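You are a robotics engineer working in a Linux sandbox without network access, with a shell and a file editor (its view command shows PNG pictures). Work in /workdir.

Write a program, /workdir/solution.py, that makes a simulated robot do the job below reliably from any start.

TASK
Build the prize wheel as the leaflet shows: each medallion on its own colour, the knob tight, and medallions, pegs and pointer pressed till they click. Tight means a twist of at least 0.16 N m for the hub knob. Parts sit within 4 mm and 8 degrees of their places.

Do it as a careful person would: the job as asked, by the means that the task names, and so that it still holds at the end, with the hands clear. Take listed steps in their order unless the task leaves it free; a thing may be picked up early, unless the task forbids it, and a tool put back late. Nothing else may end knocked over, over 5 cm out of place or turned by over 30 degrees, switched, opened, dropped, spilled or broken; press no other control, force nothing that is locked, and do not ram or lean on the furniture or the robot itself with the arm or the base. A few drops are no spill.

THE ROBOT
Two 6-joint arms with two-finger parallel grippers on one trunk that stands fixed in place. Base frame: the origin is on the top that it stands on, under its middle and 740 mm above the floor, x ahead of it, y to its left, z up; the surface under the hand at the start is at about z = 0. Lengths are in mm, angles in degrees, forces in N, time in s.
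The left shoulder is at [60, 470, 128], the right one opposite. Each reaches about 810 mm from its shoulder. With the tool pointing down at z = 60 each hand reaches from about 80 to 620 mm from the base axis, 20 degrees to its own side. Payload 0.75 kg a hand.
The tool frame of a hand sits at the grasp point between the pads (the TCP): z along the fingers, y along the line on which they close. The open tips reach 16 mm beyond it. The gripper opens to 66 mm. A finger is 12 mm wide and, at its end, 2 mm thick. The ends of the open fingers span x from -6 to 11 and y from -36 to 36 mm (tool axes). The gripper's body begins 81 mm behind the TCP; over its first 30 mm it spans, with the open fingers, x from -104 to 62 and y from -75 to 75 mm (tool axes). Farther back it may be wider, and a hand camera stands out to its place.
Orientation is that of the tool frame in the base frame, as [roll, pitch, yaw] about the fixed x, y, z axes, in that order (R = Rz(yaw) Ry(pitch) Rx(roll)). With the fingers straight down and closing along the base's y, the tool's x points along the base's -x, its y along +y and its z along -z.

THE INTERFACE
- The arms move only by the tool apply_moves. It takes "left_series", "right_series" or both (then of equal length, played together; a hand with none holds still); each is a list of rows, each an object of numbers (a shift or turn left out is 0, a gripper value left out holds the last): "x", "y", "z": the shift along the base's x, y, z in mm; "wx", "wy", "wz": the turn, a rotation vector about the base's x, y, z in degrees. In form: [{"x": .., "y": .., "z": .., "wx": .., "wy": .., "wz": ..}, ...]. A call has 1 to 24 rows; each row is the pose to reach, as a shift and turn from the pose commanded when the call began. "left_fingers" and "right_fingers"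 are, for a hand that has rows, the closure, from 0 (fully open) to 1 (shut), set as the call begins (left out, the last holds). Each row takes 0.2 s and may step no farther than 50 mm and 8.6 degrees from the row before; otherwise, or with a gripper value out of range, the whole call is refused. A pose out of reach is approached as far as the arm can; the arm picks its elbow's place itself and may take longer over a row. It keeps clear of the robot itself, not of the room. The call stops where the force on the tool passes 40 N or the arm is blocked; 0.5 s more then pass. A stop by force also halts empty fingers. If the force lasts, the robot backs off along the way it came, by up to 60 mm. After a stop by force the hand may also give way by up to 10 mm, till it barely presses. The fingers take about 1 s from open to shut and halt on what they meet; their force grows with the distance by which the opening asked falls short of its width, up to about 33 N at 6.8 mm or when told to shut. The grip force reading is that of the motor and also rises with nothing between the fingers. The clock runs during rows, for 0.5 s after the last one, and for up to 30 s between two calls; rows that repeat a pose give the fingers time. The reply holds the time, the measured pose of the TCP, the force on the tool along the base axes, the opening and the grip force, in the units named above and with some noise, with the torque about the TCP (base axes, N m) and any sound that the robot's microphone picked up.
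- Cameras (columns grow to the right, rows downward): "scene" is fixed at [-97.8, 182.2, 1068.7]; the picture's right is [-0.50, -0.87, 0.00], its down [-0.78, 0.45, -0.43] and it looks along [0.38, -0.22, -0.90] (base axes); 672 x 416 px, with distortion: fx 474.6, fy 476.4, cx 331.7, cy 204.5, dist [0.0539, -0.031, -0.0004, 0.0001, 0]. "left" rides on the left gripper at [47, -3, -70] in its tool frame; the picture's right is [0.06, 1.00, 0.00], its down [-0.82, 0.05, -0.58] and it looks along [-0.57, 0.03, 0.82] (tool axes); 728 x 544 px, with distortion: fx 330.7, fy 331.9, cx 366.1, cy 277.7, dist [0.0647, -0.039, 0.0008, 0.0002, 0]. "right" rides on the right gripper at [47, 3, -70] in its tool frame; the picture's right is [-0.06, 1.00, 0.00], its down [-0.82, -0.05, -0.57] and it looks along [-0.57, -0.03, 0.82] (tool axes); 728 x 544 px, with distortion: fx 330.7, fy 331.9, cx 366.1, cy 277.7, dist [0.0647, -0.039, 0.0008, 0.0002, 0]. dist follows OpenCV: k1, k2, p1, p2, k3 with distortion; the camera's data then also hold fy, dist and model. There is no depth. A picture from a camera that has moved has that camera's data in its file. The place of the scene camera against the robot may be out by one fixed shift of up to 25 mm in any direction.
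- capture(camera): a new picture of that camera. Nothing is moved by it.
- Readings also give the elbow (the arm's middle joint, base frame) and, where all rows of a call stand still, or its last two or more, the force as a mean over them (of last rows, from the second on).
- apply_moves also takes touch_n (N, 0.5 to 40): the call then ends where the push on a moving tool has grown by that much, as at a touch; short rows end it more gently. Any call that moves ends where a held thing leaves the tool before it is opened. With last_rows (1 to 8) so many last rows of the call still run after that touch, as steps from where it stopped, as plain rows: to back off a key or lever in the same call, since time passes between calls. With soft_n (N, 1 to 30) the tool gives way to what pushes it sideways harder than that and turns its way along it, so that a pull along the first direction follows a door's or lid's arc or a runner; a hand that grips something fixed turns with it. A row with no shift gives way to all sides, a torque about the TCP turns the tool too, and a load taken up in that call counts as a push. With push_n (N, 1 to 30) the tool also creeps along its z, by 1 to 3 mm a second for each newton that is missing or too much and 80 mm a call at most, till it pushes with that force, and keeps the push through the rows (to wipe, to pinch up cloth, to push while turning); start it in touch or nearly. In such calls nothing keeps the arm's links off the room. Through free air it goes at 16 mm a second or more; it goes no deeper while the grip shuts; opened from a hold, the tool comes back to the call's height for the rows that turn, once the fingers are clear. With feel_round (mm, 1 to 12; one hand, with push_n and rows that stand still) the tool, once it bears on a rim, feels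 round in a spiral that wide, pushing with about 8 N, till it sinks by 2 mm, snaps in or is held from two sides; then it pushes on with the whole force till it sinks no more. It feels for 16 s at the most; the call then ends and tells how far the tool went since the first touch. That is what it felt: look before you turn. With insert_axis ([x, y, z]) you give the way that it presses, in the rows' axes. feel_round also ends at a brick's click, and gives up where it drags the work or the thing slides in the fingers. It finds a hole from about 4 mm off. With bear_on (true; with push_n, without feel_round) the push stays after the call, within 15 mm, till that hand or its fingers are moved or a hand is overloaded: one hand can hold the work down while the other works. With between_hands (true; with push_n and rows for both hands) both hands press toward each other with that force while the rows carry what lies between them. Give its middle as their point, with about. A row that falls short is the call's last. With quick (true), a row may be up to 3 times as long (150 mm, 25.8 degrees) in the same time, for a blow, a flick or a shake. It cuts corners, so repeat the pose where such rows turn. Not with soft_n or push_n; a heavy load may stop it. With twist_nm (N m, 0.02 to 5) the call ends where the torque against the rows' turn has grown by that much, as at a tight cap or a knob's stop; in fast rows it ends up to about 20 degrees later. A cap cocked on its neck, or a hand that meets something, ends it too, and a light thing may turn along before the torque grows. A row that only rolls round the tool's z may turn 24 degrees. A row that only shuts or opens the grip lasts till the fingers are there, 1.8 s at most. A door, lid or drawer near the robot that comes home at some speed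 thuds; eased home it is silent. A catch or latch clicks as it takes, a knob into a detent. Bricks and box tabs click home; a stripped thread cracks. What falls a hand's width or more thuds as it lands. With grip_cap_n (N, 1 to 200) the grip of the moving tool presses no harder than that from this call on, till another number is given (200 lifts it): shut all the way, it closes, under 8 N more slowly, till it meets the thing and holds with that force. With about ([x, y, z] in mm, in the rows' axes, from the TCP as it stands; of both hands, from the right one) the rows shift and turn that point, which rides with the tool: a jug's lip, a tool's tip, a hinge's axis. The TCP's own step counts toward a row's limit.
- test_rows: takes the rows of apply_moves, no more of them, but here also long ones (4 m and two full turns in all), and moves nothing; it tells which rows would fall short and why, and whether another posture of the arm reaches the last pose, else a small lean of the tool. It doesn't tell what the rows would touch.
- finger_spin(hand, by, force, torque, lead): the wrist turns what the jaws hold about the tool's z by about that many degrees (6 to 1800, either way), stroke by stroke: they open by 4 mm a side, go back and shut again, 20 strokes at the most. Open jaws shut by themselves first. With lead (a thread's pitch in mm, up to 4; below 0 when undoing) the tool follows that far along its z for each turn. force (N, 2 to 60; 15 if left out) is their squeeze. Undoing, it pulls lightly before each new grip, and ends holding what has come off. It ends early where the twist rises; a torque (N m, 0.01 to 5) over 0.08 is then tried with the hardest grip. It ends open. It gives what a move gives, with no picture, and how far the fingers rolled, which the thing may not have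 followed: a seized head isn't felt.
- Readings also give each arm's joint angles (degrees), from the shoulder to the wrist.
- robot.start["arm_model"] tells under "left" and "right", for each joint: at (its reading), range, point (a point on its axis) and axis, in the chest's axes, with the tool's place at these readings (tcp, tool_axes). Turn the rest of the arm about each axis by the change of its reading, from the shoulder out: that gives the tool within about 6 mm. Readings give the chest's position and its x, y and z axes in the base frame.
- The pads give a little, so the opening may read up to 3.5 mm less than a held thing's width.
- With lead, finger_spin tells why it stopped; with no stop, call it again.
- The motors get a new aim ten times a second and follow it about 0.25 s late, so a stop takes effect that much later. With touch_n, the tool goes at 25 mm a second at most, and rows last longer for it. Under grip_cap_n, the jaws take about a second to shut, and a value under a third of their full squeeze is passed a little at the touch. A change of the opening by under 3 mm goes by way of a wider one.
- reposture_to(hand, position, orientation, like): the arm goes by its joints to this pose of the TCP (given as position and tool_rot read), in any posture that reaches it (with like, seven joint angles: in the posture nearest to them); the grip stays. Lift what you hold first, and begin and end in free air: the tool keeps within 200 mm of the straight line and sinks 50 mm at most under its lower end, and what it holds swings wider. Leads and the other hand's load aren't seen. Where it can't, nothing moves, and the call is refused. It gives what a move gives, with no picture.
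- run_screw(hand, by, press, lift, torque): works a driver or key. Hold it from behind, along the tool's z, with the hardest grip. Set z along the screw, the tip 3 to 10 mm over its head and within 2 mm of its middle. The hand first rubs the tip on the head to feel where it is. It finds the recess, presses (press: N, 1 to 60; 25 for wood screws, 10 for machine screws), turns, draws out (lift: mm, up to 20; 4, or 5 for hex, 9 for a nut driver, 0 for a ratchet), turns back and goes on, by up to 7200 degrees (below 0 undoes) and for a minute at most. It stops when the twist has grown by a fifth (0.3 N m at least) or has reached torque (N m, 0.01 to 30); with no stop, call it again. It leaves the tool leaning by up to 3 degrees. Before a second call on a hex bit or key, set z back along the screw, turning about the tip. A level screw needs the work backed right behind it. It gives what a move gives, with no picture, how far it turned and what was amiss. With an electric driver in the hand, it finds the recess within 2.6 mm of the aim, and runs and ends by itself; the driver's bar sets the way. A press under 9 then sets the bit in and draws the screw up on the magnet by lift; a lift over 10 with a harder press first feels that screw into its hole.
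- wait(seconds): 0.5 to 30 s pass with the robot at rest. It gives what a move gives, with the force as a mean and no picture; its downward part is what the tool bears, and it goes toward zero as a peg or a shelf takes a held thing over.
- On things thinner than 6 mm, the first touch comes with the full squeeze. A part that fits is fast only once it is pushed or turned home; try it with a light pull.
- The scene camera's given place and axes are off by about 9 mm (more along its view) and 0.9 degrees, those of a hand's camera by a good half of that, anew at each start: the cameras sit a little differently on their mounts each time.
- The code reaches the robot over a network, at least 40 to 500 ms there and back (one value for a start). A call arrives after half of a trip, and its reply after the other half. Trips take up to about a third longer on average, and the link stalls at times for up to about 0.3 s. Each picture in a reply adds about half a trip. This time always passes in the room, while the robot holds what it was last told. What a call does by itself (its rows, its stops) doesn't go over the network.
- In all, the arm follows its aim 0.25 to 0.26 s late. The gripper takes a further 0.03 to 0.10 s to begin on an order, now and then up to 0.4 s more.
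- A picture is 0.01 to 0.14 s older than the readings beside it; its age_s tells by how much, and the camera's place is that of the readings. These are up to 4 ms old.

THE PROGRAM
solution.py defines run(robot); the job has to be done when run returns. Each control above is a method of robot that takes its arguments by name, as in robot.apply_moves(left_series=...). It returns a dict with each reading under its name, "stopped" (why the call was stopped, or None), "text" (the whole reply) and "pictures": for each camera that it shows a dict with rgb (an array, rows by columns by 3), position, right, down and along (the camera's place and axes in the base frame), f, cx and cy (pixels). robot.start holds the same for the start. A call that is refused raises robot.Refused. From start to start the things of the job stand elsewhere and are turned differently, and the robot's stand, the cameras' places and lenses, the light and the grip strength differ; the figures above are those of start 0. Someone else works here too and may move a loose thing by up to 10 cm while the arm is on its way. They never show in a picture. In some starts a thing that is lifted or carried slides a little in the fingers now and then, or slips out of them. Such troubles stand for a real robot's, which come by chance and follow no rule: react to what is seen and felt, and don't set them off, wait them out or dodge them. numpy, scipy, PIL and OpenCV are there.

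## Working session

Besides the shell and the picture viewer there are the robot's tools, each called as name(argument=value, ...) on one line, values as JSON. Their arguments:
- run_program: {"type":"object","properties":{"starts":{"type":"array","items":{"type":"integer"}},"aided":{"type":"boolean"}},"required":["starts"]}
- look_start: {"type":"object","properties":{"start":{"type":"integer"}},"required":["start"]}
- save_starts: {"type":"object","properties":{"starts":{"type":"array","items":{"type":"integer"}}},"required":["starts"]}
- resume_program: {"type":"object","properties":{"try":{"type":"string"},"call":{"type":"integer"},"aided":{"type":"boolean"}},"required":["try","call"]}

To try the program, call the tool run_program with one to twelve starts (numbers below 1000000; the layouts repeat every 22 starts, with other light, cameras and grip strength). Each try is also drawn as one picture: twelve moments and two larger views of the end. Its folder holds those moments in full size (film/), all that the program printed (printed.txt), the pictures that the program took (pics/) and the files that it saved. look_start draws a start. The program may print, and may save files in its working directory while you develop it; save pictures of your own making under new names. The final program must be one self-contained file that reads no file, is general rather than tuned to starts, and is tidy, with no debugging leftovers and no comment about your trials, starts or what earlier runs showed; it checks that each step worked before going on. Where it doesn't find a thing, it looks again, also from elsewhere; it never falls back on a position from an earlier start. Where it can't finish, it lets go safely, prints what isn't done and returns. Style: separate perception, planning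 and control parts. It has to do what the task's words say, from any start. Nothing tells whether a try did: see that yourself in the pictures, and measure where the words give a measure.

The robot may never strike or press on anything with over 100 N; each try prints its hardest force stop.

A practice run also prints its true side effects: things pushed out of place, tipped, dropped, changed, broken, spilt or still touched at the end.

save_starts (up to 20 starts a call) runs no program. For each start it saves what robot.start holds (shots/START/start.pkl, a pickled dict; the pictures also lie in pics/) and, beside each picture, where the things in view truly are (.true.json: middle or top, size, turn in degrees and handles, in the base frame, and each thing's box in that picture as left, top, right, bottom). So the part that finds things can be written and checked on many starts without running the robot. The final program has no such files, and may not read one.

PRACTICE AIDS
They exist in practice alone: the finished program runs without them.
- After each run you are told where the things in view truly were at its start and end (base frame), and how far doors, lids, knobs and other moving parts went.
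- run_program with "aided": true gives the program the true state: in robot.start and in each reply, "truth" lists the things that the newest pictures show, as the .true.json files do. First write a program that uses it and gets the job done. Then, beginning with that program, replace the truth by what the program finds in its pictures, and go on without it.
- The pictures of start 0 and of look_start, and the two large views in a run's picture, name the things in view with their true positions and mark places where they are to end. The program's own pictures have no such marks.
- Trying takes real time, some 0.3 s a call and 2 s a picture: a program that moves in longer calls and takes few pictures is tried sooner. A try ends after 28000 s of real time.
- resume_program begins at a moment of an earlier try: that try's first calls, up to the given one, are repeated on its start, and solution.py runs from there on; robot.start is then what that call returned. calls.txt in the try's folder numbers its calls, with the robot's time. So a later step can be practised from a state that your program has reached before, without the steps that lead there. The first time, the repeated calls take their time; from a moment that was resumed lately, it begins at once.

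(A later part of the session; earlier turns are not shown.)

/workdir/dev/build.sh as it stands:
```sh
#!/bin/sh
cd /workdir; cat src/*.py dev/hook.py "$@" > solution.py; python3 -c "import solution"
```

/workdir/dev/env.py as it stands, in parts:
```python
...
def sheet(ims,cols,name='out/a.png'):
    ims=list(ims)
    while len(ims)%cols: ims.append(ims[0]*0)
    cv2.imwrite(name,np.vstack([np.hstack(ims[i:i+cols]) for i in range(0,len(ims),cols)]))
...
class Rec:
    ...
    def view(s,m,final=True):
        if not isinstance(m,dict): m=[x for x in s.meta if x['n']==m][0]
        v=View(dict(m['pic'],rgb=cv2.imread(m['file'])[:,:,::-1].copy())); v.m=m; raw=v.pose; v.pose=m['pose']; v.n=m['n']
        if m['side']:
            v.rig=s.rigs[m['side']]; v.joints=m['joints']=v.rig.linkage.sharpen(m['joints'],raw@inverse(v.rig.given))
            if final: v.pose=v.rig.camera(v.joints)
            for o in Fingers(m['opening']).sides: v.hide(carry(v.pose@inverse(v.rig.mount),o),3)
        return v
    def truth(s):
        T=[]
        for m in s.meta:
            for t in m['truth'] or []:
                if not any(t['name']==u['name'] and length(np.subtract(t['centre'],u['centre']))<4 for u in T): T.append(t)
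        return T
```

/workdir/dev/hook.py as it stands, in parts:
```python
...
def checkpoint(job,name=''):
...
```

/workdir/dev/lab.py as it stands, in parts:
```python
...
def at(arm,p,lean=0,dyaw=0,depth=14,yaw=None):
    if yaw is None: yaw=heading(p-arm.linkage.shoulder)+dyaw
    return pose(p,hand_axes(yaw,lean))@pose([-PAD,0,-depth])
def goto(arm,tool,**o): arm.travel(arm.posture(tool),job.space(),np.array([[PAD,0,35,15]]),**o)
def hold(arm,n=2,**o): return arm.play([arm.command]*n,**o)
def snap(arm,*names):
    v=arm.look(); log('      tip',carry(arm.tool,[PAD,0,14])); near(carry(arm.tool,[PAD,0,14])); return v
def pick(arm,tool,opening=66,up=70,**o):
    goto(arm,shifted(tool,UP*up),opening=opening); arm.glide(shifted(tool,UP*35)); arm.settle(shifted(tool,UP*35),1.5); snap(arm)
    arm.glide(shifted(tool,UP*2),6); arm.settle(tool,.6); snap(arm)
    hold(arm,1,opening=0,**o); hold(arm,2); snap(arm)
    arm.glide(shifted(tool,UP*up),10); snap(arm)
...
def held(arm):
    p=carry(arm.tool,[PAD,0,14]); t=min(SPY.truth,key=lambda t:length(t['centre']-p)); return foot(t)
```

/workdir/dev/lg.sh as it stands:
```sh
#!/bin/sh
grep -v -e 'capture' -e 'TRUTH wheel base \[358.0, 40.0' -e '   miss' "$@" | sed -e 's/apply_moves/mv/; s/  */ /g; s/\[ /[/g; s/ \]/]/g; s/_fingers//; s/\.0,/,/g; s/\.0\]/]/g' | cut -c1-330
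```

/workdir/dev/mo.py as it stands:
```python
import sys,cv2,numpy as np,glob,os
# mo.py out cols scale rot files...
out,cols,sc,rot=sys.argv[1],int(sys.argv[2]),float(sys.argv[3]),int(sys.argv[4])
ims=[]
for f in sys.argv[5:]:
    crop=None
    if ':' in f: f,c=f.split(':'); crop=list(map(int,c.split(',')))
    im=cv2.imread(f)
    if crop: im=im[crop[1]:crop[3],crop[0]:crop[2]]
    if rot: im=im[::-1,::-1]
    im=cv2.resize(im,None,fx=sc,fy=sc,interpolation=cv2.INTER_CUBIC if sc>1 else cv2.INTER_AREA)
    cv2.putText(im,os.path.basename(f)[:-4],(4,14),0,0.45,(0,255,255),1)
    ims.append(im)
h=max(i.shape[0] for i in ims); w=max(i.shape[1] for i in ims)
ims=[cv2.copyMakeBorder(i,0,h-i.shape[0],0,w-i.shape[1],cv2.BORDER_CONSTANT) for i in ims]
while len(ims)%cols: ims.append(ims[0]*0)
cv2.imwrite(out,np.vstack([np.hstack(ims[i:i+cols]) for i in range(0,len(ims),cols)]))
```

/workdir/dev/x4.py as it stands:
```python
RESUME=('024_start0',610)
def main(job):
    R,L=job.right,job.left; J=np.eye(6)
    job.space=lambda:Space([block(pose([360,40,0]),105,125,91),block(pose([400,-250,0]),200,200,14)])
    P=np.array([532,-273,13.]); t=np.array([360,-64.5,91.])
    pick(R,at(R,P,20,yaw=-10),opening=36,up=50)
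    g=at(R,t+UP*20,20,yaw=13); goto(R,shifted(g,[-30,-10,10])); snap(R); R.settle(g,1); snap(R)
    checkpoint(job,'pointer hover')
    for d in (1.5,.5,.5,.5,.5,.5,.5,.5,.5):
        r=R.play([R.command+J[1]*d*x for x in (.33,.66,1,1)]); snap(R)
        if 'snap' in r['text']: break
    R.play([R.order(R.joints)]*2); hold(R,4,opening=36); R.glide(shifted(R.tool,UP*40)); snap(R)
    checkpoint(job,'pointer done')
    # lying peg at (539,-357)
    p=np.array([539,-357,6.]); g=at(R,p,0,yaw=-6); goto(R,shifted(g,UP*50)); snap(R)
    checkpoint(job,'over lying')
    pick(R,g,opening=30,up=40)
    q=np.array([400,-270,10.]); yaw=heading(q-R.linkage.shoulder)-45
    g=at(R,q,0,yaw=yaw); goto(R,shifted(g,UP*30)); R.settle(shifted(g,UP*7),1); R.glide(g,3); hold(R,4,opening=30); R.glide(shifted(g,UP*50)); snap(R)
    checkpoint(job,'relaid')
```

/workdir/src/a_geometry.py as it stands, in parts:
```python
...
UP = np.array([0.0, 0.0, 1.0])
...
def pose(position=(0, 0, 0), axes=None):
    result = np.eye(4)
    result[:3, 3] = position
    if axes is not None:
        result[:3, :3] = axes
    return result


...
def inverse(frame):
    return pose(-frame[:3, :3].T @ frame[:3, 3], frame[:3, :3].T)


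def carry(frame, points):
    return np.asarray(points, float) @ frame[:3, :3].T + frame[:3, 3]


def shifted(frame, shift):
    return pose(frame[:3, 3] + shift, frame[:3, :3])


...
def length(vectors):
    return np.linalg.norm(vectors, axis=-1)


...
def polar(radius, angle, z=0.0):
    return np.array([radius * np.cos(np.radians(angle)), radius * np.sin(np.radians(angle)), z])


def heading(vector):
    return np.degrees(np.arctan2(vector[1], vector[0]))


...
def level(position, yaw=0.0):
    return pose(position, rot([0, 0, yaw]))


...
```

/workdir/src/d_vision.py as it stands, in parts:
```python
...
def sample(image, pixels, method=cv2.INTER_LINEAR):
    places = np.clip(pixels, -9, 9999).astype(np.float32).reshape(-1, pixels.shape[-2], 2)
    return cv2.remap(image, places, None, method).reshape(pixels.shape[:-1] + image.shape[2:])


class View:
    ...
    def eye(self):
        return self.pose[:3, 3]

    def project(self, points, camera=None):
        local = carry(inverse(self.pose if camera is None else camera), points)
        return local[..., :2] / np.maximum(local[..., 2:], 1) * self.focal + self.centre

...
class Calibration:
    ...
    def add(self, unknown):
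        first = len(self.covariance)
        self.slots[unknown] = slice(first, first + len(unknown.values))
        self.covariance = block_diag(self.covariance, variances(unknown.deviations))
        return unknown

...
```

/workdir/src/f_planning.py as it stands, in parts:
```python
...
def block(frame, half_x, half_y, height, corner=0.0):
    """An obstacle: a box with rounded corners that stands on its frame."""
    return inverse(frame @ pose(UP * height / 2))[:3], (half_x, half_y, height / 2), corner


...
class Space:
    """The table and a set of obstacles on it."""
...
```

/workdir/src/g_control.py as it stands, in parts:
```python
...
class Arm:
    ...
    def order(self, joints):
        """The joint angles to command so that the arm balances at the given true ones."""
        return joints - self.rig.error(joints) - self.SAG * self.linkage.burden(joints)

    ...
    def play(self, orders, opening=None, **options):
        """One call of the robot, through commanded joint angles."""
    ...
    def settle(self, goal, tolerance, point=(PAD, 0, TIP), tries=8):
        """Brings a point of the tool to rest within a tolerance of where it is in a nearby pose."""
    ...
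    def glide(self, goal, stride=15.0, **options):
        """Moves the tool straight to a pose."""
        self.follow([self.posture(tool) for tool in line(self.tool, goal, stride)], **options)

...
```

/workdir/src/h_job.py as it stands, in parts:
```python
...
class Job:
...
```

```bash
cd /workdir; cat > dev/an11.py <<'E'
exec(open('dev/env.py').read())
r=Rec('runs/024_start0')
for m in r.meta: print(m['n'],os.path.basename(m['file']),end='; ')
for t in r.truth():
    if t['name'].split()[-1] in('pointer','leaflet','tray'): print(t)
def ground(v,px,z):
    d=np.c_[(np.array(px,float)-v.centre)/v.focal,np.ones(len(px))]@v.pose[:3,:3].T; return v.eye+d*((z-v.eye[2])/d[:,2:])
ims=[]
for n in (523,526):
    v=r.view(n)
    for z in (3,):
        g=np.stack(np.meshgrid(np.arange(-50,50,.2),np.arange(50,-50,-.2),[z]),-1)[:,:,0]
        im=sample(v.rgb,v.project(carry(level([509,-274,0],30),g)))[:,:,::-1].copy()
        for k in range(0,500,50): im[k]=im[k]//2+100; im[:,k]=im[:,k]//2+100
        ims.append(im)
sheet(ims,2)
E
python3 dev/an11.py
```

```text
pics 37 meta 36
497 561_right.png; 499 563_right.png; 501 566_right.png; 503 568_right.png; 505 570_right.png; 507 572_right.png; 509 574_right.png; 511 576_right.png; 514 579_right.png; 517 582_right.png; 520 585_right.png; 523 588_right.png; 526 591_right.png; 529 594_right.png; 533 599_right.png; 537 603_left.png; 541 607_left.png; 547 613_left.png; 550 616_left.png; 552 618_left.png; 554 620_left.png; 556 622_left.png; 565 632_left.png; 567 634_left.png; 569 636_left.png; 571 638_left.png; 573 640_left.png; 575 642_left.png; 577 644_left.png; 580 647_left.png; 586 653_right.png; 596 664_right.png; 599 667_right.png; 601 669_right.png; 603 671_right.png; 610 678_right.png; {'name': 'red pointer', 'centre': [509.0, -274.0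, 10.0], 'size': [60.0, 24.0, 19.0], 'yaw': 30.0, 'tilt': 0, 'foot_top_z': [0.0, 19.0]}
{'name': 'fittings tray', 'centre': [363.0, -260.0, 7.0], 'size': [290.0, 230.0, 13.0], 'yaw': -90.0, 'tilt': 0, 'foot_top_z': [0.0, 13.0]}
{'name': 'wheel tray', 'centre': [373.0, 316.0, 7.0], 'size': [220.0, 220.0, 13.0], 'yaw': -80.0, 'tilt': 0, 'foot_top_z': [0.0, 13.0]}
{'name': 'leaflet', 'centre': [635.0, 38.0, 133.0], 'size': [420.0, 193.0, 265.0], 'yaw': -91.0, 'tilt': 0, 'foot_top_z': [0.0, 265.0]}
{'name': 'red pointer', 'centre': [532.0, -273.0, 10.0], 'size': [60.0, 24.0, 19.0], 'yaw': 67.0, 'tilt': 0, 'foot_top_z': [0.0, 19.0]}
{'name': 'fittings tray', 'centre': [405.0, -253.0, 7.0], 'size': [290.0, 230.0, 13.0], 'yaw': -94.0, 'tilt': 0, 'foot_top_z': [0.0, 13.0]}
{'name': 'fittings tray', 'centre': [402.0, -245.0, 7.0], 'size': [290.0, 230.0, 13.0], 'yaw': -97.0, 'tilt': 0, 'foot_top_z': [0.0, 13.0]}
```

View /workdir/out/a.png

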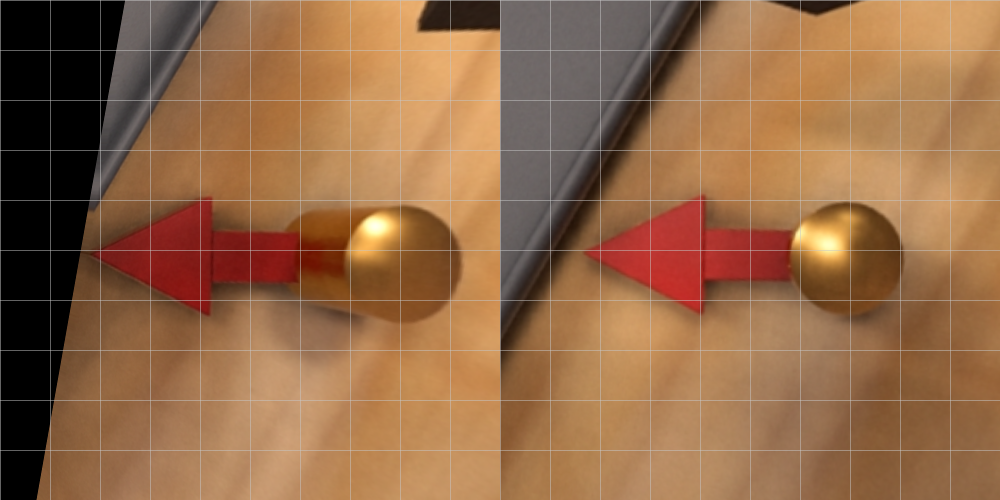

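```bash
cd /workdir; python3 - <<'E'
s=open('dev/x4.py').read()
s=s.replace("P=np.array([532,-273,13.])","P=np.array([539,-255,12.])").replace("at(R,P,20,yaw=-10)","at(R,P,0,yaw=110)").replace("at(R,t+UP*20,20,yaw=13)","at(R,t+UP*19,0,yaw=-47)").replace("[-30,-10,10]","[20,-20,10]")
open('dev/x4.py','w').write(s)
E
dev/build.sh dev/lab.py dev/x4.py
```

```text
(no output)
```

resume_program(try="024_start0", call=610, aided=true)

```text
start 0: the program ran to its end; ended at 1154 s after 21 calls; force stops 0; side effects: wheel pointer is still touched; picture: runs/026_start0/film.png
truly, at the start (base frame, mm): wheel base middle [358.0, 40.0, 45.0], turned -90.0 degrees; nylon bearing middle [386.0, -299.0, 10.0], turned 112.0 degrees; prize wheel middle [373.0, 316.0, 20.0], turned -60.0 degrees; long spacer middle [495.0, 57.0, 29.0], turned -103.0 degrees; red medallion middle [165.0, -375.0, 11.0], turned -103.0 degrees; yellow medallion middle [366.0, -188.0, 15.0], turned -4.0 degrees; green medallion middle [407.0, -472.0, 11.0], turned 142.0 degrees; blue medallion middle [275.0, -468.0, 11.0], turned 102.0 degrees; white medallion middle [347.0, -471.0, 11.0], turned -126.0 degrees; hub knob middle [156.0, -165.0, 9.0], turned -68.0 degrees; black medallion middle [190.0, -267.0, 11.0], turned 89.0 degrees; brass peg middle [500.0, 141.0, 15.0], turned -75.0 degrees; brass peg middle [189.0, -424.0, 15.0], turned -10.0 degrees; brass peg middle [152.0, -117.0, 15.0], turned 141.0 degrees; brass peg middle [448.0, -316.0, 19.0], turned 136.0 degrees; brass peg middle [516.0, -355.0, 15.0], turned -59.0 degrees
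truly, at the end (base frame, mm): wheel base middle [361.0, 38.0, 45.0], turned -90.0 degrees; prize wheel middle [361.0, 58.0, 50.0], turned -58.0 degrees; long spacer middle [360.0, -65.0, 51.0], turned -121.0 degrees; red medallion middle [165.0, -375.0, 11.0], turned -103.0 degrees; yellow medallion middle [416.0, 59.0, 53.0], turned 28.0 degrees; green medallion middle [407.0, -472.0, 11.0], turned 142.0 degrees; blue medallion middle [275.0, -468.0, 11.0], turned 102.0 degrees; hub knob middle [361.0, 58.0, 76.0], turned -144.0 degrees; black medallion middle [190.0, -267.0, 11.0], turned 89.0 degrees; brass peg middle [500.0, 141.0, 15.0], turned -75.0 degrees; brass peg middle [189.0, -424.0, 15.0], turned -10.0 degrees; brass peg middle [152.0, -117.0, 15.0], turned 141.0 degrees; brass peg middle [363.0, -24.0, 58.0], turned -167.0 degrees; brass peg middle [539.0, -357.0, 6.0], turned -96.0 degrees; brass peg middle [332.0, -425.0, 15.0], turned 98.0 degrees; red pointer middle [362.0, -42.0, 110.0], turned -92.0 degrees
Traceback (most recent call last):
  File "solution.py", line 1067, in run
    main(job)
    ~~~~^^^^^
  File "solution.py", line 1111, in main
    checkpoint(job,'pointer hover')
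    ~~~~~~~~~~^^^^^^^^^^^^^^^^^^^^^
  File "solution.py", line 1056, in checkpoint
    p.dump((job,SPY.all,SPY.start0))
    ~~~~~~^^^^^^^^^^^^^^^^^^^^^^^^^^
AttributeError: Can't get local object 'main.<locals>.<lambda>'

calls 631 real 44 robot 43
```

```bash
cd /workdir; dev/lg.sh runs/026_start0/log.txt | grep -v settle | grep -v 'mv .* 8 {}' | cut -c1-170; ls runs/026_start0/pics/*.png | xargs -n1 basename | tr '\n' ' '
```

```text
#611 mv right 13 {'right': 0.45} t 1117.3 [541.4 -249.2 79.2] f [1. 1.4 4.] tq [-0.1 0.01 -0.12] op 36.0 0.0 
#612 mv right 2 {} t 1118.6 [541.7 -249. 64.7] f [1.1 1.3 4.3] tq [-0.05 0.11 0.12] op 36.0 0.0 
 tip [541.21 -253.94 47.32]
 T base [361, 38, 45] yaw -90 tilt 0 [0, 91]
 T wheel [361, 58, 50] yaw -58 tilt 0 [34, 66]
 T spacer [360, -65, 51] yaw -121 tilt 0 [22, 80]
 T medallion [416, 59, 53] yaw 28 tilt 0 [42, 63]
 T knob [361, 58, 76] yaw -144 tilt 0 [67, 85]
 T peg [363, -24, 58] yaw -167 tilt 3 [43, 74]
 T peg [539, -357, 6] yaw -96 tilt 90 [-2, 14]
 T peg [332, -425, 15] yaw 98 tilt 0 [0, 30]
 T pointer [532, -273, 10] yaw 67 tilt 0 [0, 19]
 T tray [403, -253, 7] yaw -100 tilt 0 [0, 13]
#616 mv right 6 {} t 1126.0 [540.5 -246.5 28.6] f [1.8 0.3 3.6] tq [-0.13 0.07 0.12] op 36.0 0.1 
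 tip [540.54 -255.05 11.63]
#622 mv right 1 {'right': 1.0} t 1137.8 [540.1 -248.2 25.] f [6.7 3.3 0.2] tq [-0.07 0.1 0.07] op 18.8 33.0 
#623 mv right 2 {} t 1139.0 [540.1 -248.2 24.9] f [5.5 1.7 0.] tq [-0.03 0.12 0.06] op 18.8 33.0 
 tip [540.52 -254.82 11.63]
 T pointer [534, -272, 10] yaw 65 tilt 0 [0, 19]
#625 mv right 6 {} t 1141.6 [538.6 -248.2 72.] f [0.1 0.2 -6.1] tq [0.11 -0.07 0.13] op 18.8 33.0 
 tip [538.92 -254.85 58.77]
 T pointer [532, -272, 57] yaw 65 tilt 1 [47, 67]
#627 mv right 23 {} t 1147.8 [380.8 -83.6 129.2] f [10.7 11.7 -0.2] tq [-0.05 0.06 0.12] op 18.8 33.5 
 tip [378.23 -85.48 115.98]
 T pointer [381, -64, 114] yaw -93 tilt 1 [105, 124]
#629 mv right 10 {} t 1151.2 [360.3 -62.9 122.1] f [-4.2 -4.6 -3.8] tq [0.06 -0.07 -0.07] op 18.8 33.0 
 tip [359.54 -63.42 112.14]
 T pointer [362, -42, 110] yaw -92 tilt 0 [101, 120]
Traceback (most recent call last):
 File "solution.py", line 1067, in run
 main(job)
 ~~~~^^^^^
 File "solution.py", line 1111, in main
 checkpoint(job,'pointer hover')
 ~~~~~~~~~~^^^^^^^^^^^^^^^^^^^^^
 File "solution.py", line 1056, in checkpoint
 p.dump((job,SPY.all,SPY.start0))
 ~~~~~~^^^^^^^^^^^^^^^^^^^^^^^^^^
AttributeError: Can't get local object 'main.<locals>.<lambda>'
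681_right.png 686_right.png 692_right.png 695_right.png 697_right.png 699_right.png 702_right.png 
```

```bash
cd /workdir; cat > dev/x4.py <<'E'
RESUME=('024_start0',610,631)
def main(job):
    R,L=job.right,job.left; J=np.eye(6)
    Job.space=lambda s:Space([block(pose([360,40,0]),105,125,91),block(pose([400,-250,0]),200,200,14)])
    g=shifted(R.tool,[-1.3,-1.2,-3]); R.settle(g,.5); snap(R)
    checkpoint(job,'pointer hover')
    for d in (1.5,.5,.5,.5,.5,.5,.5,.5,.5,.5,.5):
        r=R.play([R.command+J[1]*d*x for x in (.33,.66,1,1)]); snap(R)
        if 'snap' in r['text']: break
    R.play([R.order(R.joints)]*2); hold(R,4,opening=36); R.glide(shifted(R.tool,UP*40)); snap(R)
    checkpoint(job,'pointer done')
    p=np.array([537,-357,7.]); g=at(R,p,0,yaw=-6)
    pick(R,g,opening=30,up=40)
    q=np.array([400,-270,11.]); yaw=heading(q-R.linkage.shoulder)+45
    g=at(R,q,0,yaw=yaw); goto(R,shifted(g,UP*30)); R.settle(shifted(g,UP*7),1); R.glide(g,3); hold(R,4,opening=30); R.glide(shifted(g,UP*50)); snap(R)
    checkpoint(job,'relaid')
    c=held(R)*[1,1,0]+UP*10.5-polar(5,yaw); g=at(R,c,50,yaw=yaw,depth=12.5); pick(R,g,opening=30,up=40)
    g=at(R,np.array([400,-280,4+20.]),-40,yaw=yaw-45,depth=12.5); goto(R,shifted(g,UP*30)); snap(R); R.settle(shifted(g,UP*7),1); snap(R)
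    checkpoint(job,'upright hover')
    for d in (1.3,.3,.3): R.play([R.command+J[1]*d*x for x in (.33,.66,1,1)]); snap(R)
    R.play([R.order(R.joints)]*2); snap(R); hold(R,4,opening=30); snap(R);  R.glide(shifted(R.tool,UP*40),5); snap(R)
    checkpoint(job,'stood')
E
dev/build.sh dev/lab.py dev/x4.py
```

```text
(no output)
```

resume_program(try="026_start0", call=631, aided=true)

```text
start 0: the program ran to its end; ended at 1265 s after 71 calls; force stops 0; side effects: none; picture: runs/027_start0/film.png
truly, at the start (base frame, mm): wheel base middle [358.0, 40.0, 45.0], turned -90.0 degrees; nylon bearing middle [386.0, -299.0, 10.0], turned 112.0 degrees; prize wheel middle [373.0, 316.0, 20.0], turned -60.0 degrees; long spacer middle [495.0, 57.0, 29.0], turned -103.0 degrees; red medallion middle [165.0, -375.0, 11.0], turned -103.0 degrees; yellow medallion middle [366.0, -188.0, 15.0], turned -4.0 degrees; green medallion middle [407.0, -472.0, 11.0], turned 142.0 degrees; blue medallion middle [275.0, -468.0, 11.0], turned 102.0 degrees; white medallion middle [347.0, -471.0, 11.0], turned -126.0 degrees; hub knob middle [156.0, -165.0, 9.0], turned -68.0 degrees; black medallion middle [190.0, -267.0, 11.0], turned 89.0 degrees; brass peg middle [500.0, 141.0, 15.0], turned -75.0 degrees; brass peg middle [189.0, -424.0, 15.0], turned -10.0 degrees; brass peg middle [152.0, -117.0, 15.0], turned 141.0 degrees; brass peg middle [448.0, -316.0, 19.0], turned 136.0 degrees; brass peg middle [516.0, -355.0, 15.0], turned -59.0 degrees
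truly, at the end (base frame, mm): wheel base middle [361.0, 38.0, 45.0], turned -90.0 degrees; prize wheel middle [361.0, 58.0, 50.0], turned -58.0 degrees; long spacer middle [360.0, -65.0, 51.0], turned -121.0 degrees; red medallion middle [165.0, -375.0, 11.0], turned -103.0 degrees; yellow medallion middle [416.0, 59.0, 53.0], turned 28.0 degrees; green medallion middle [407.0, -472.0, 11.0], turned 142.0 degrees; blue medallion middle [275.0, -468.0, 11.0], turned 102.0 degrees; white medallion middle [347.0, -471.0, 11.0], turned -126.0 degrees; hub knob middle [361.0, 58.0, 76.0], turned -144.0 degrees; black medallion middle [190.0, -267.0, 11.0], turned 89.0 degrees; brass peg middle [500.0, 141.0, 15.0], turned -75.0 degrees; brass peg middle [189.0, -424.0, 15.0], turned -10.0 degrees; brass peg middle [152.0, -117.0, 15.0], turned 141.0 degrees; brass peg middle [363.0, -24.0, 58.0], turned -167.0 degrees; brass peg middle [400.0, -281.0, 19.0], turned -94.0 degrees; brass peg middle [332.0, -425.0, 15.0], turned 98.0 degrees
calls 702 real 163 robot 118
```

```bash
cd /workdir; dev/lg.sh runs/027_start0/log.txt | grep -v settle | grep -v 'mv .* 8 {}' | cut -c1-170; ls runs/027_start0/pics/*.png | xargs -n1 basename | tr '\n' ' '
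```

```text
 tip [358.25 -64.08 107.65]
 T base [361, 38, 45] yaw -90 tilt 0 [0, 91]
 T wheel [361, 58, 50] yaw -58 tilt 0 [34, 66]
 T spacer [360, -65, 51] yaw -121 tilt 0 [22, 80]
 T medallion [416, 59, 53] yaw 28 tilt 0 [42, 63]
 T knob [361, 58, 76] yaw -144 tilt 0 [67, 85]
 T peg [363, -24, 58] yaw -167 tilt 3 [43, 74]
 T peg [539, -357, 6] yaw -96 tilt 90 [-2, 14]
 T peg [332, -425, 15] yaw 98 tilt 0 [0, 30]
 T pointer [361, -43, 106] yaw -92 tilt 0 [97, 116]
CHECKPOINT 637 pointer hover
#638 mv right 4 {} t 1168.7 [359.7 -63.2 115.5] f [-7.8 -12.2 -2.7] tq [0.07 -0.1 -0.03] op 18.8 32.5 
 tip [357.29 -65.3 101.81]
 T pointer [360, -44, 100] yaw -93 tilt 1 [90, 110]
#640 mv right 4 {} t 1170.8 [360.3 -63. 112.6] f [-6.9 -9.4 -2.6] tq [0.13 -0.06 0.02] op 18.8 33.0 
 tip [357.76 -65.38 98.9]
 T pointer [360, -44, 97] yaw -93 tilt 1 [87, 107]
#642 mv right 4 {} t 1173.0 [360.5 -63. 109.4] f [-3.8 -4. 0.8] tq [-0.16 0.04 -0.01] op 18.8 32.7 
 tip [358.29 -64.83 95.76]
 T pointer [361, -44, 94] yaw -93 tilt 1 [84, 104]
#644 mv right 4 {} t 1175.2 [360.3 -63.3 105.7] f [-4. -4.6 -0.7] tq [0.04 -0.03 0.03] op 18.8 33.6 
 tip [357.71 -65.26 92.43]
 T pointer [361, -44, 90] yaw -93 tilt 2 [80, 101]
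#646 mv right 4 {} t 1177.4 [360.6 -62.9 104.4] f [-7.6 -11.6 2.8] tq [0.21 -0.19 0.04] op 18.8 32.9 ['heard: snap']
 tip [358.18 -65.08 91.09]
 T pointer [361, -44, 89] yaw -93 tilt 1 [79, 100]
#648 mv right 2 {} t 1179.1 [360.6 -63. 104.5] f [-3. -5. -6.4] tq [0.16 -0.23 -0.02] op 18.8 33.3 
#649 mv right 4 {'right': 0.45} t 1181.0 [360.1 -63.3 105.] f [-3.2 -4.7 -3.9] tq [0.06 -0.12 -0.01] op 35.8 0.1 
#650 mv right 3 {} t 1182.5 [361. -62.6 146.7] f [-0.5 -0.3 -5.2] tq [0.12 -0.01 0.06] op 35.8 0.0 
 tip [358.3 -64.64 134.37]
 T pointer [361, -44, 90] yaw -93 tilt 0 [80, 99]
CHECKPOINT 651 pointer done
#652 mv right 9 {'right': 0.55} t 1185.8 [544.8 -357. 62.9] f [13.1 2.8 -1.3] tq [0.01 0.11 -0.13] op 29.8 0.0 
#653 mv right 1 {} t 1186.8 [543.9 -353.6 59.3] f [2.8 0. 4.1] tq [-0.08 0.1 0.17] op 29.8 0.1 
 tip [537.38 -357.57 44.65]
 T tray [403, -253, 7] yaw -100 tilt 0 [0, 13]
#656 mv right 6 {} t 1191.9 [543.4 -352.8 23.7] f [-0.6 -0.5 3.] tq [-0.08 0.12 0.15] op 29.8 0.1 
 tip [537.73 -357.56 8.27]
#660 mv right 1 {'right': 1.0} t 1198.9 [542.9 -354.3 21.5] f [-7. -0.2 -0.4] tq [-0.01 -0.12 0.03] op 10.5 33.1 
#661 mv right 2 {} t 1200.1 [543. -354.2 21.6] f [-6.5 -1.4 0.1] tq [0. -0.11 -0.01] op 10.5 33.4 
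 tip [537.49 -357.6 8.5]
 T peg [540, -355, 6] yaw -96 tilt 90 [-2, 14]
#663 mv right 4 {} t 1202.3 [542.7 -353.2 56.7] f [-0.8 -1.4 -6.6] tq [-0.01 -0.11 0.07] op 10.5 32.7 
 tip [536.33 -356.52 43.73]
 T peg [539, -354, 41] yaw -96 tilt 91 [33, 50]
#665 mv right 12 {} t 1206.2 [402.2 -263.1 52.8] f [9. 6.4 -2.4] tq [-0.12 0.09 -0.1] op 10.5 33.4 
#666 mv right 10 {} t 1209.0 [401. -263.5 30.7] f [-2.7 -1.5 -1.8] tq [0.02 -0.14 0.02] op 10.5 33.0 
#668 mv right 3 {} t 1213.1 [402.9 -262.2 25.4] f [-0.3 1.1 5.8] tq [-0.11 0.09 -0.08] op 10.5 33.2 
#669 mv right 4 {'right': 0.55} t 1215.0 [402.6 -261.8 24.4] f [0.7 1.2 3.1] tq [-0.09 0.05 -0.07] op 30.4 0.1 
#670 mv right 4 {} t 1216.7 [403.4 -262.4 74.] f [0.2 -0.9 -5.9] tq [0.11 -0.06 0.06] op 30.4 0.0 
 tip [401.86 -269.13 60.11]
 T peg [403, -268, 10] yaw -14 tilt 90 [2, 18]
CHECKPOINT 671 relaid
#672 mv right 13 {'right': 0.55} t 1220.7 [402.3 -279.8 60.1] f [2.2 0.9 3.6] tq [0.07 0.12 0.03] op 30.4 0.1 
#673 mv right 1 {} t 1221.7 [402.3 -279.8 54.1] f [1.5 0.6 3.8] tq [0.03 0.12 0.07] op 30.4 0.1 
 tip [402.77 -270.56 42.24]
#676 mv right 6 {} t 1226.7 [402.3 -280.7 23.1] f [1.4 0. 4.] tq [0.09 0.13 0.07] op 30.4 0.0 
 tip [403.13 -271.77 10.37]
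#680 mv right 1 {'right': 1.0} t 1233.8 [402.1 -281. 21.] f [-0.5 0.8 -0.2] tq [-0.08 -0.01 0.04] op 10.6 33.0 
#681 mv right 2 {} t 1235.1 [402.1 -281.1 21.] f [-0.3 0.5 1.1] tq [-0.08 0.03 -0.01] op 10.6 33.0 
 tip [404.01 -271.62 10.83]
 T peg [404, -268, 10] yaw -15 tilt 90 [2, 18]
#683 mv right 4 {} t 1237.3 [402. -280.4 60.5] f [-1. -0.1 -6.6] tq [-0.08 -0.11 -0.07] op 10.6 32.7 
 tip [403.31 -271.42 50.28]
 T peg [404, -268, 49] yaw -15 tilt 90 [41, 58]
#685 mv right 24 {} t 1243.6 [411.4 -271.6 109.3] f [-12.2 -7.6 -1.4] tq [0.17 -0.06 0.09] op 10.6 32.7 
#686 mv right 2 {} t 1244.8 [410.5 -271.4 61.6] f [1.1 0.3 3.9] tq [-0.01 0.11 0.1] op 10.6 33.0 
 tip [399.96 -280.75 55.02]
 T peg [402, -280, 53] yaw -95 tilt 179 [38, 68]
#688 mv right 9 {} t 1248.0 [410.6 -270.7 38.] f [-7.7 -4.5 -0.6] tq [0.04 -0.16 -0.08] op 10.6 32.7 
 tip [400.82 -280.07 28.3]
 T peg [402, -279, 26] yaw -95 tilt 180 [11, 41]
CHECKPOINT 690 upright hover
#691 mv right 4 {} t 1252.6 [409.7 -272.2 30.1] f [-5.5 -3.5 1.8] tq [0.02 -0.03 -0.03] op 10.6 32.9 
 tip [399.28 -281.28 24.73]
 T peg [401, -280, 23] yaw -95 tilt 179 [8, 38]
#693 mv right 4 {} t 1254.8 [409.3 -272.2 27.7] f [-7.2 -4.3 2.8] tq [0.07 -0.13 0.] op 10.6 32.9 
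 tip [398.17 -281.93 21.87]
 T peg [400, -281, 20] yaw -95 tilt 178 [4, 35]
#695 mv right 4 {} t 1257.0 [408.8 -272.6 26.4] f [-2.7 -1. 2.2] tq [-0.04 0.09 -0.01] op 10.6 33.3 
 tip [398.28 -281.99 20.86]
 T peg [400, -281, 19] yaw -95 tilt 179 [4, 34]
#697 mv right 2 {} t 1258.9 [408.7 -272.6 27.7] f [-9.4 -5.6 0.8] tq [0.06 -0.15 -0.05] op 10.6 32.9 
 tip [398.4 -281.82 22.92]
 T peg [400, -281, 21] yaw -95 tilt 178 [6, 36]
#699 mv right 4 {'right': 0.55} t 1261.3 [409.3 -272.2 27.6] f [0.5 2. -0.1] tq [-0.15 0.06 -0.08] op 29.5 0.1 
 tip [399.03 -281.49 22.44]
 T peg [400, -281, 19] yaw -94 tilt 180 [4, 34]
 tip [399.61 -281.15 60.68]
CHECKPOINT 702 stood
703_right.png 709_right.png 711_right.png 713_right.png 716_right.png 718_right.png 720_right.png 724_right.png 728_right.png 732_right.png 735_right.png 737_right.png 744_right.png 748_right.png 752_right.png 756_right.png 758_right.png 761_right.png 764_right.png 766_right.png 768_right.png 770_right.png 772_right.png 774_right.png 776_right.png 
```

```bash
cd /workdir; python3 dev/mo.py out/a.png 4 1.1 1 runs/027_start0/pics/{709,724,728,748,752,758,766,776}_right.png:200,20,540,330
```

```text
(no output)
```

View /workdir/out/a.png

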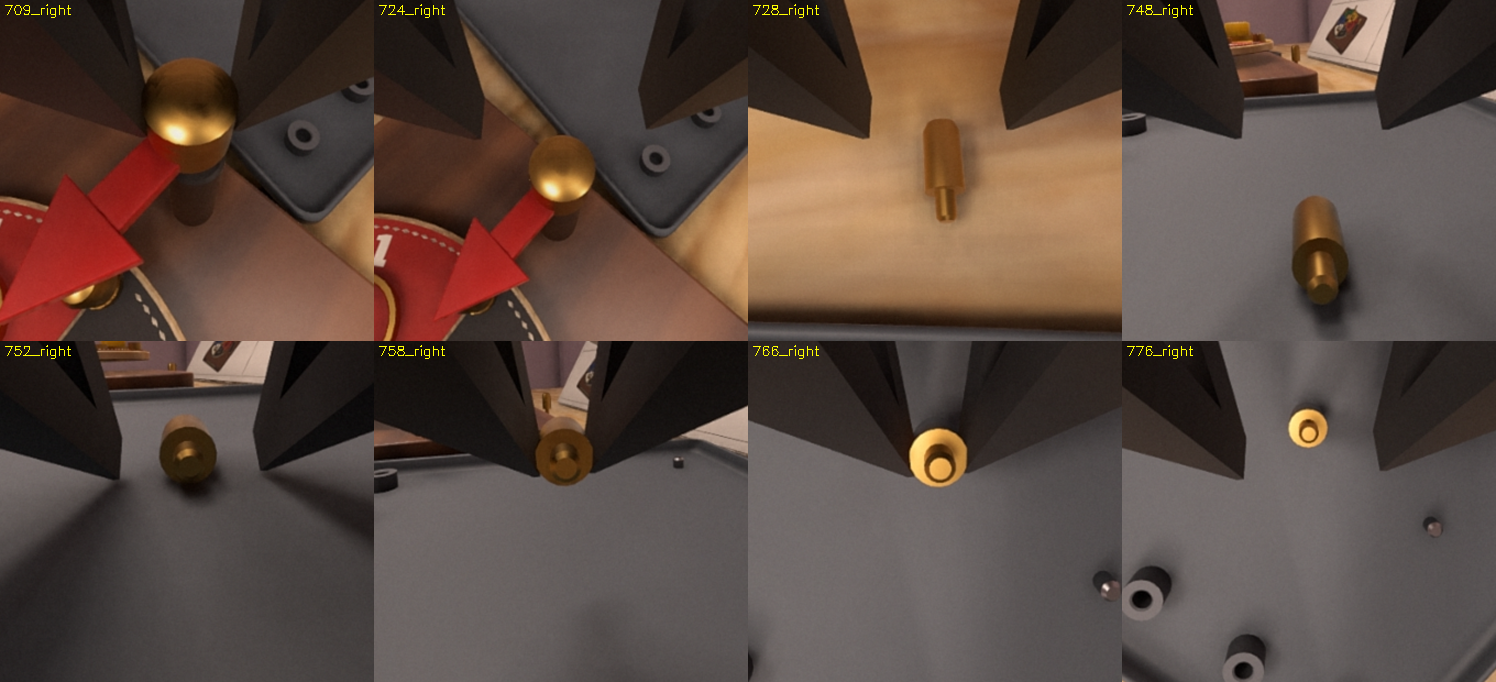

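```bash
cd /workdir; cat > dev/an12.py <<'E'
exec(open('dev/env.py').read())
# list close, side-on views per kind
best={}
for d in sorted(glob.glob('runs/0[12][0-9]_start0')):
    r=Rec(d)
    for m in r.meta:
        if not m['side']: continue
        for t in m['truth'] or []:
            k=t['name'].split()[-1]
            if k in('tray','leaflet','base'): continue
            e=m['pose'][:3,3]-t['centre']; loc=carry(inverse(m['pose']),t['centre'])
            if length(e)<170 and abs(loc[0]/loc[2])<.6 and -.65<loc[1]/loc[2]<.1: best.setdefault(k,[]).append((d[5:8],m['n'],int(length(e)),int(np.degrees(np.arccos(e[2]/length(e)))),int(m['opening']),t['tilt']))
for k,v in best.items():
    seen=set(); o=[]
    for x in v:
        key=(x[2]//15,x[3]//8,x[4]//8,x[5]//30)
        if key not in seen: seen.add(key); o.append(x)
    print(k,' '.join('%s:%d/d%d/a%d/o%d/t%d'%x for x in o[:22]))
E
python3 dev/an12.py
```

```text
pics 23 meta 22
pics 23 meta 22
pics 12 meta 11
pics 36 meta 35
pics 30 meta 29
pics 47 meta 46
pics 18 meta 17
pics 16 meta 15
pics 16 meta 15
pics 37 meta 36
pics 4 meta 3
pics 7 meta 6
pics 25 meta 24
bearing 011:68/d108/a29/o65/t0 011:76/d80/a41/o65/t0 011:79/d80/a42/o51/t2 011:105/d148/a22/o65/t0 011:126/d158/a14/o33/t0 011:130/d147/a14/o33/t0 012:133/d150/a16/o33/t0 012:135/d143/a17/o33/t0 012:137/d128/a19/o33/t0 012:139/d119/a21/o33/t0 012:145/d120/a20/o65/t0 012:199/d148/a16/o30/t0
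peg 011:68/d139/a52/o65/t0 011:81/d164/a42/o51/t0 012:152/d129/a40/o65/t0 012:163/d155/a31/o30/t0 016:373/d114/a35/o65/t0 016:388/d152/a26/o0/t0 016:442/d108/a30/o39/t0 016:455/d107/a31/o0/t0 016:457/d162/a20/o0/t0 017:445/d107/a33/o40/t0 017:445/d156/a52/o40/t0 017:453/d81/a46/o40/t0 017:456/d80/a47/o10/t0 019:491/d118/a28/o25/t4 019:500/d79/a48/o40/t0 019:503/d79/a49/o10/t1 021:660/d157/a18/o25/t90 022:664/d118/a22/o29/t90 022:672/d85/a31/o29/t90 022:675/d84/a31/o10/t90 022:677/d84/a30/o10/t89 023:727/d81/a47/o11/t70
wheel 011:111/d127/a18/o65/t0 011:115/d93/a25/o65/t0 011:118/d93/a25/o33/t0 012:194/d152/a16/o30/t0 012:199/d127/a19/o30/t0 013:211/d122/a18/o47/t0 013:213/d109/a23/o65/t0 013:215/d110/a23/o32/t0 014:213/d119/a19/o30/t0 014:288/d163/a16/o65/t0 016:393/d156/a41/o0/t0 016:397/d128/a53/o0/t0 016:402/d125/a56/o0/t0 016:431/d163/a35/o42/t0 016:464/d165/a54/o0/t0 017:390/d133/a34/o25/t0 017:463/d166/a56/o10/t0 018:518/d156/a59/o10/t0
knob 012:152/d111/a19/o65/t0 012:158/d76/a27/o65/t0 012:161/d77/a28/o30/t0 012:173/d141/a15/o65/t0 012:180/d125/a18/o65/t0 012:186/d92/a26/o65/t0 012:189/d93/a26/o30/t0 013:211/d91/a24/o47/t0 013:213/d81/a33/o65/t0 013:215/d82/a32/o32/t0 013:217/d80/a31/o32/t0 014:207/d90/a23/o30/t0 016:393/d138/a48/o0/t0 016:431/d142/a41/o42/t0 016:462/d164/a55/o0/t0 017:441/d128/a36/o42/t0 017:461/d165/a57/o10/t0 019:491/d160/a57/o25/t0 020:527/d167/a43/o25/t0
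medallion 016:373/d110/a29/o65/t0 016:383/d92/a35/o65/t0 016:386/d92/a31/o0/t0 016:388/d150/a21/o0/t0 016:442/d120/a36/o39/t0 016:452/d119/a36/o39/t0 016:455/d118/a36/o0/t0 017:373/d109/a32/o65/t0 017:380/d82/a46/o65/t0 017:383/d82/a46/o25/t0 017:439/d81/a47/o42/t0 017:441/d144/a28/o42/t0 019:509/d128/a47/o10/t0 019:513/d120/a53/o10/t0 019:519/d119/a52/o10/t0 019:521/d113/a57/o10/t2 021:660/d168/a42/o25/t0
spacer 017:399/d168/a57/o25/t0 017:406/d164/a59/o25/t0 017:439/d154/a59/o42/t0 024:537/d126/a41/o65/t0 024:541/d141/a28/o44/t0 024:547/d110/a37/o44/t0 024:550/d110/a37/o16/t1 024:603/d147/a36/o0/t0 024:610/d128/a26/o0/t0 026:628/d137/a3/o18/t0 026:631/d138/a15/o18/t0 027:637/d134/a16/o18/t0 027:645/d119/a18/o18/t0 027:651/d160/a13/o35/t0
pointer 024:523/d104/a33/o65/t0 024:526/d120/a1/o65/t0 024:529/d99/a46/o65/t0 024:533/d110/a52/o65/t0 024:586/d121/a41/o43/t0 024:596/d98/a54/o44/t0 024:599/d98/a54/o24/t0 025:616/d109/a32/o36/t0 025:626/d88/a41/o35/t0 025:629/d91/a43/o0/t0 026:615/d112/a12/o36/t0 026:621/d78/a18/o36/t0 026:624/d77/a18/o18/t0
```

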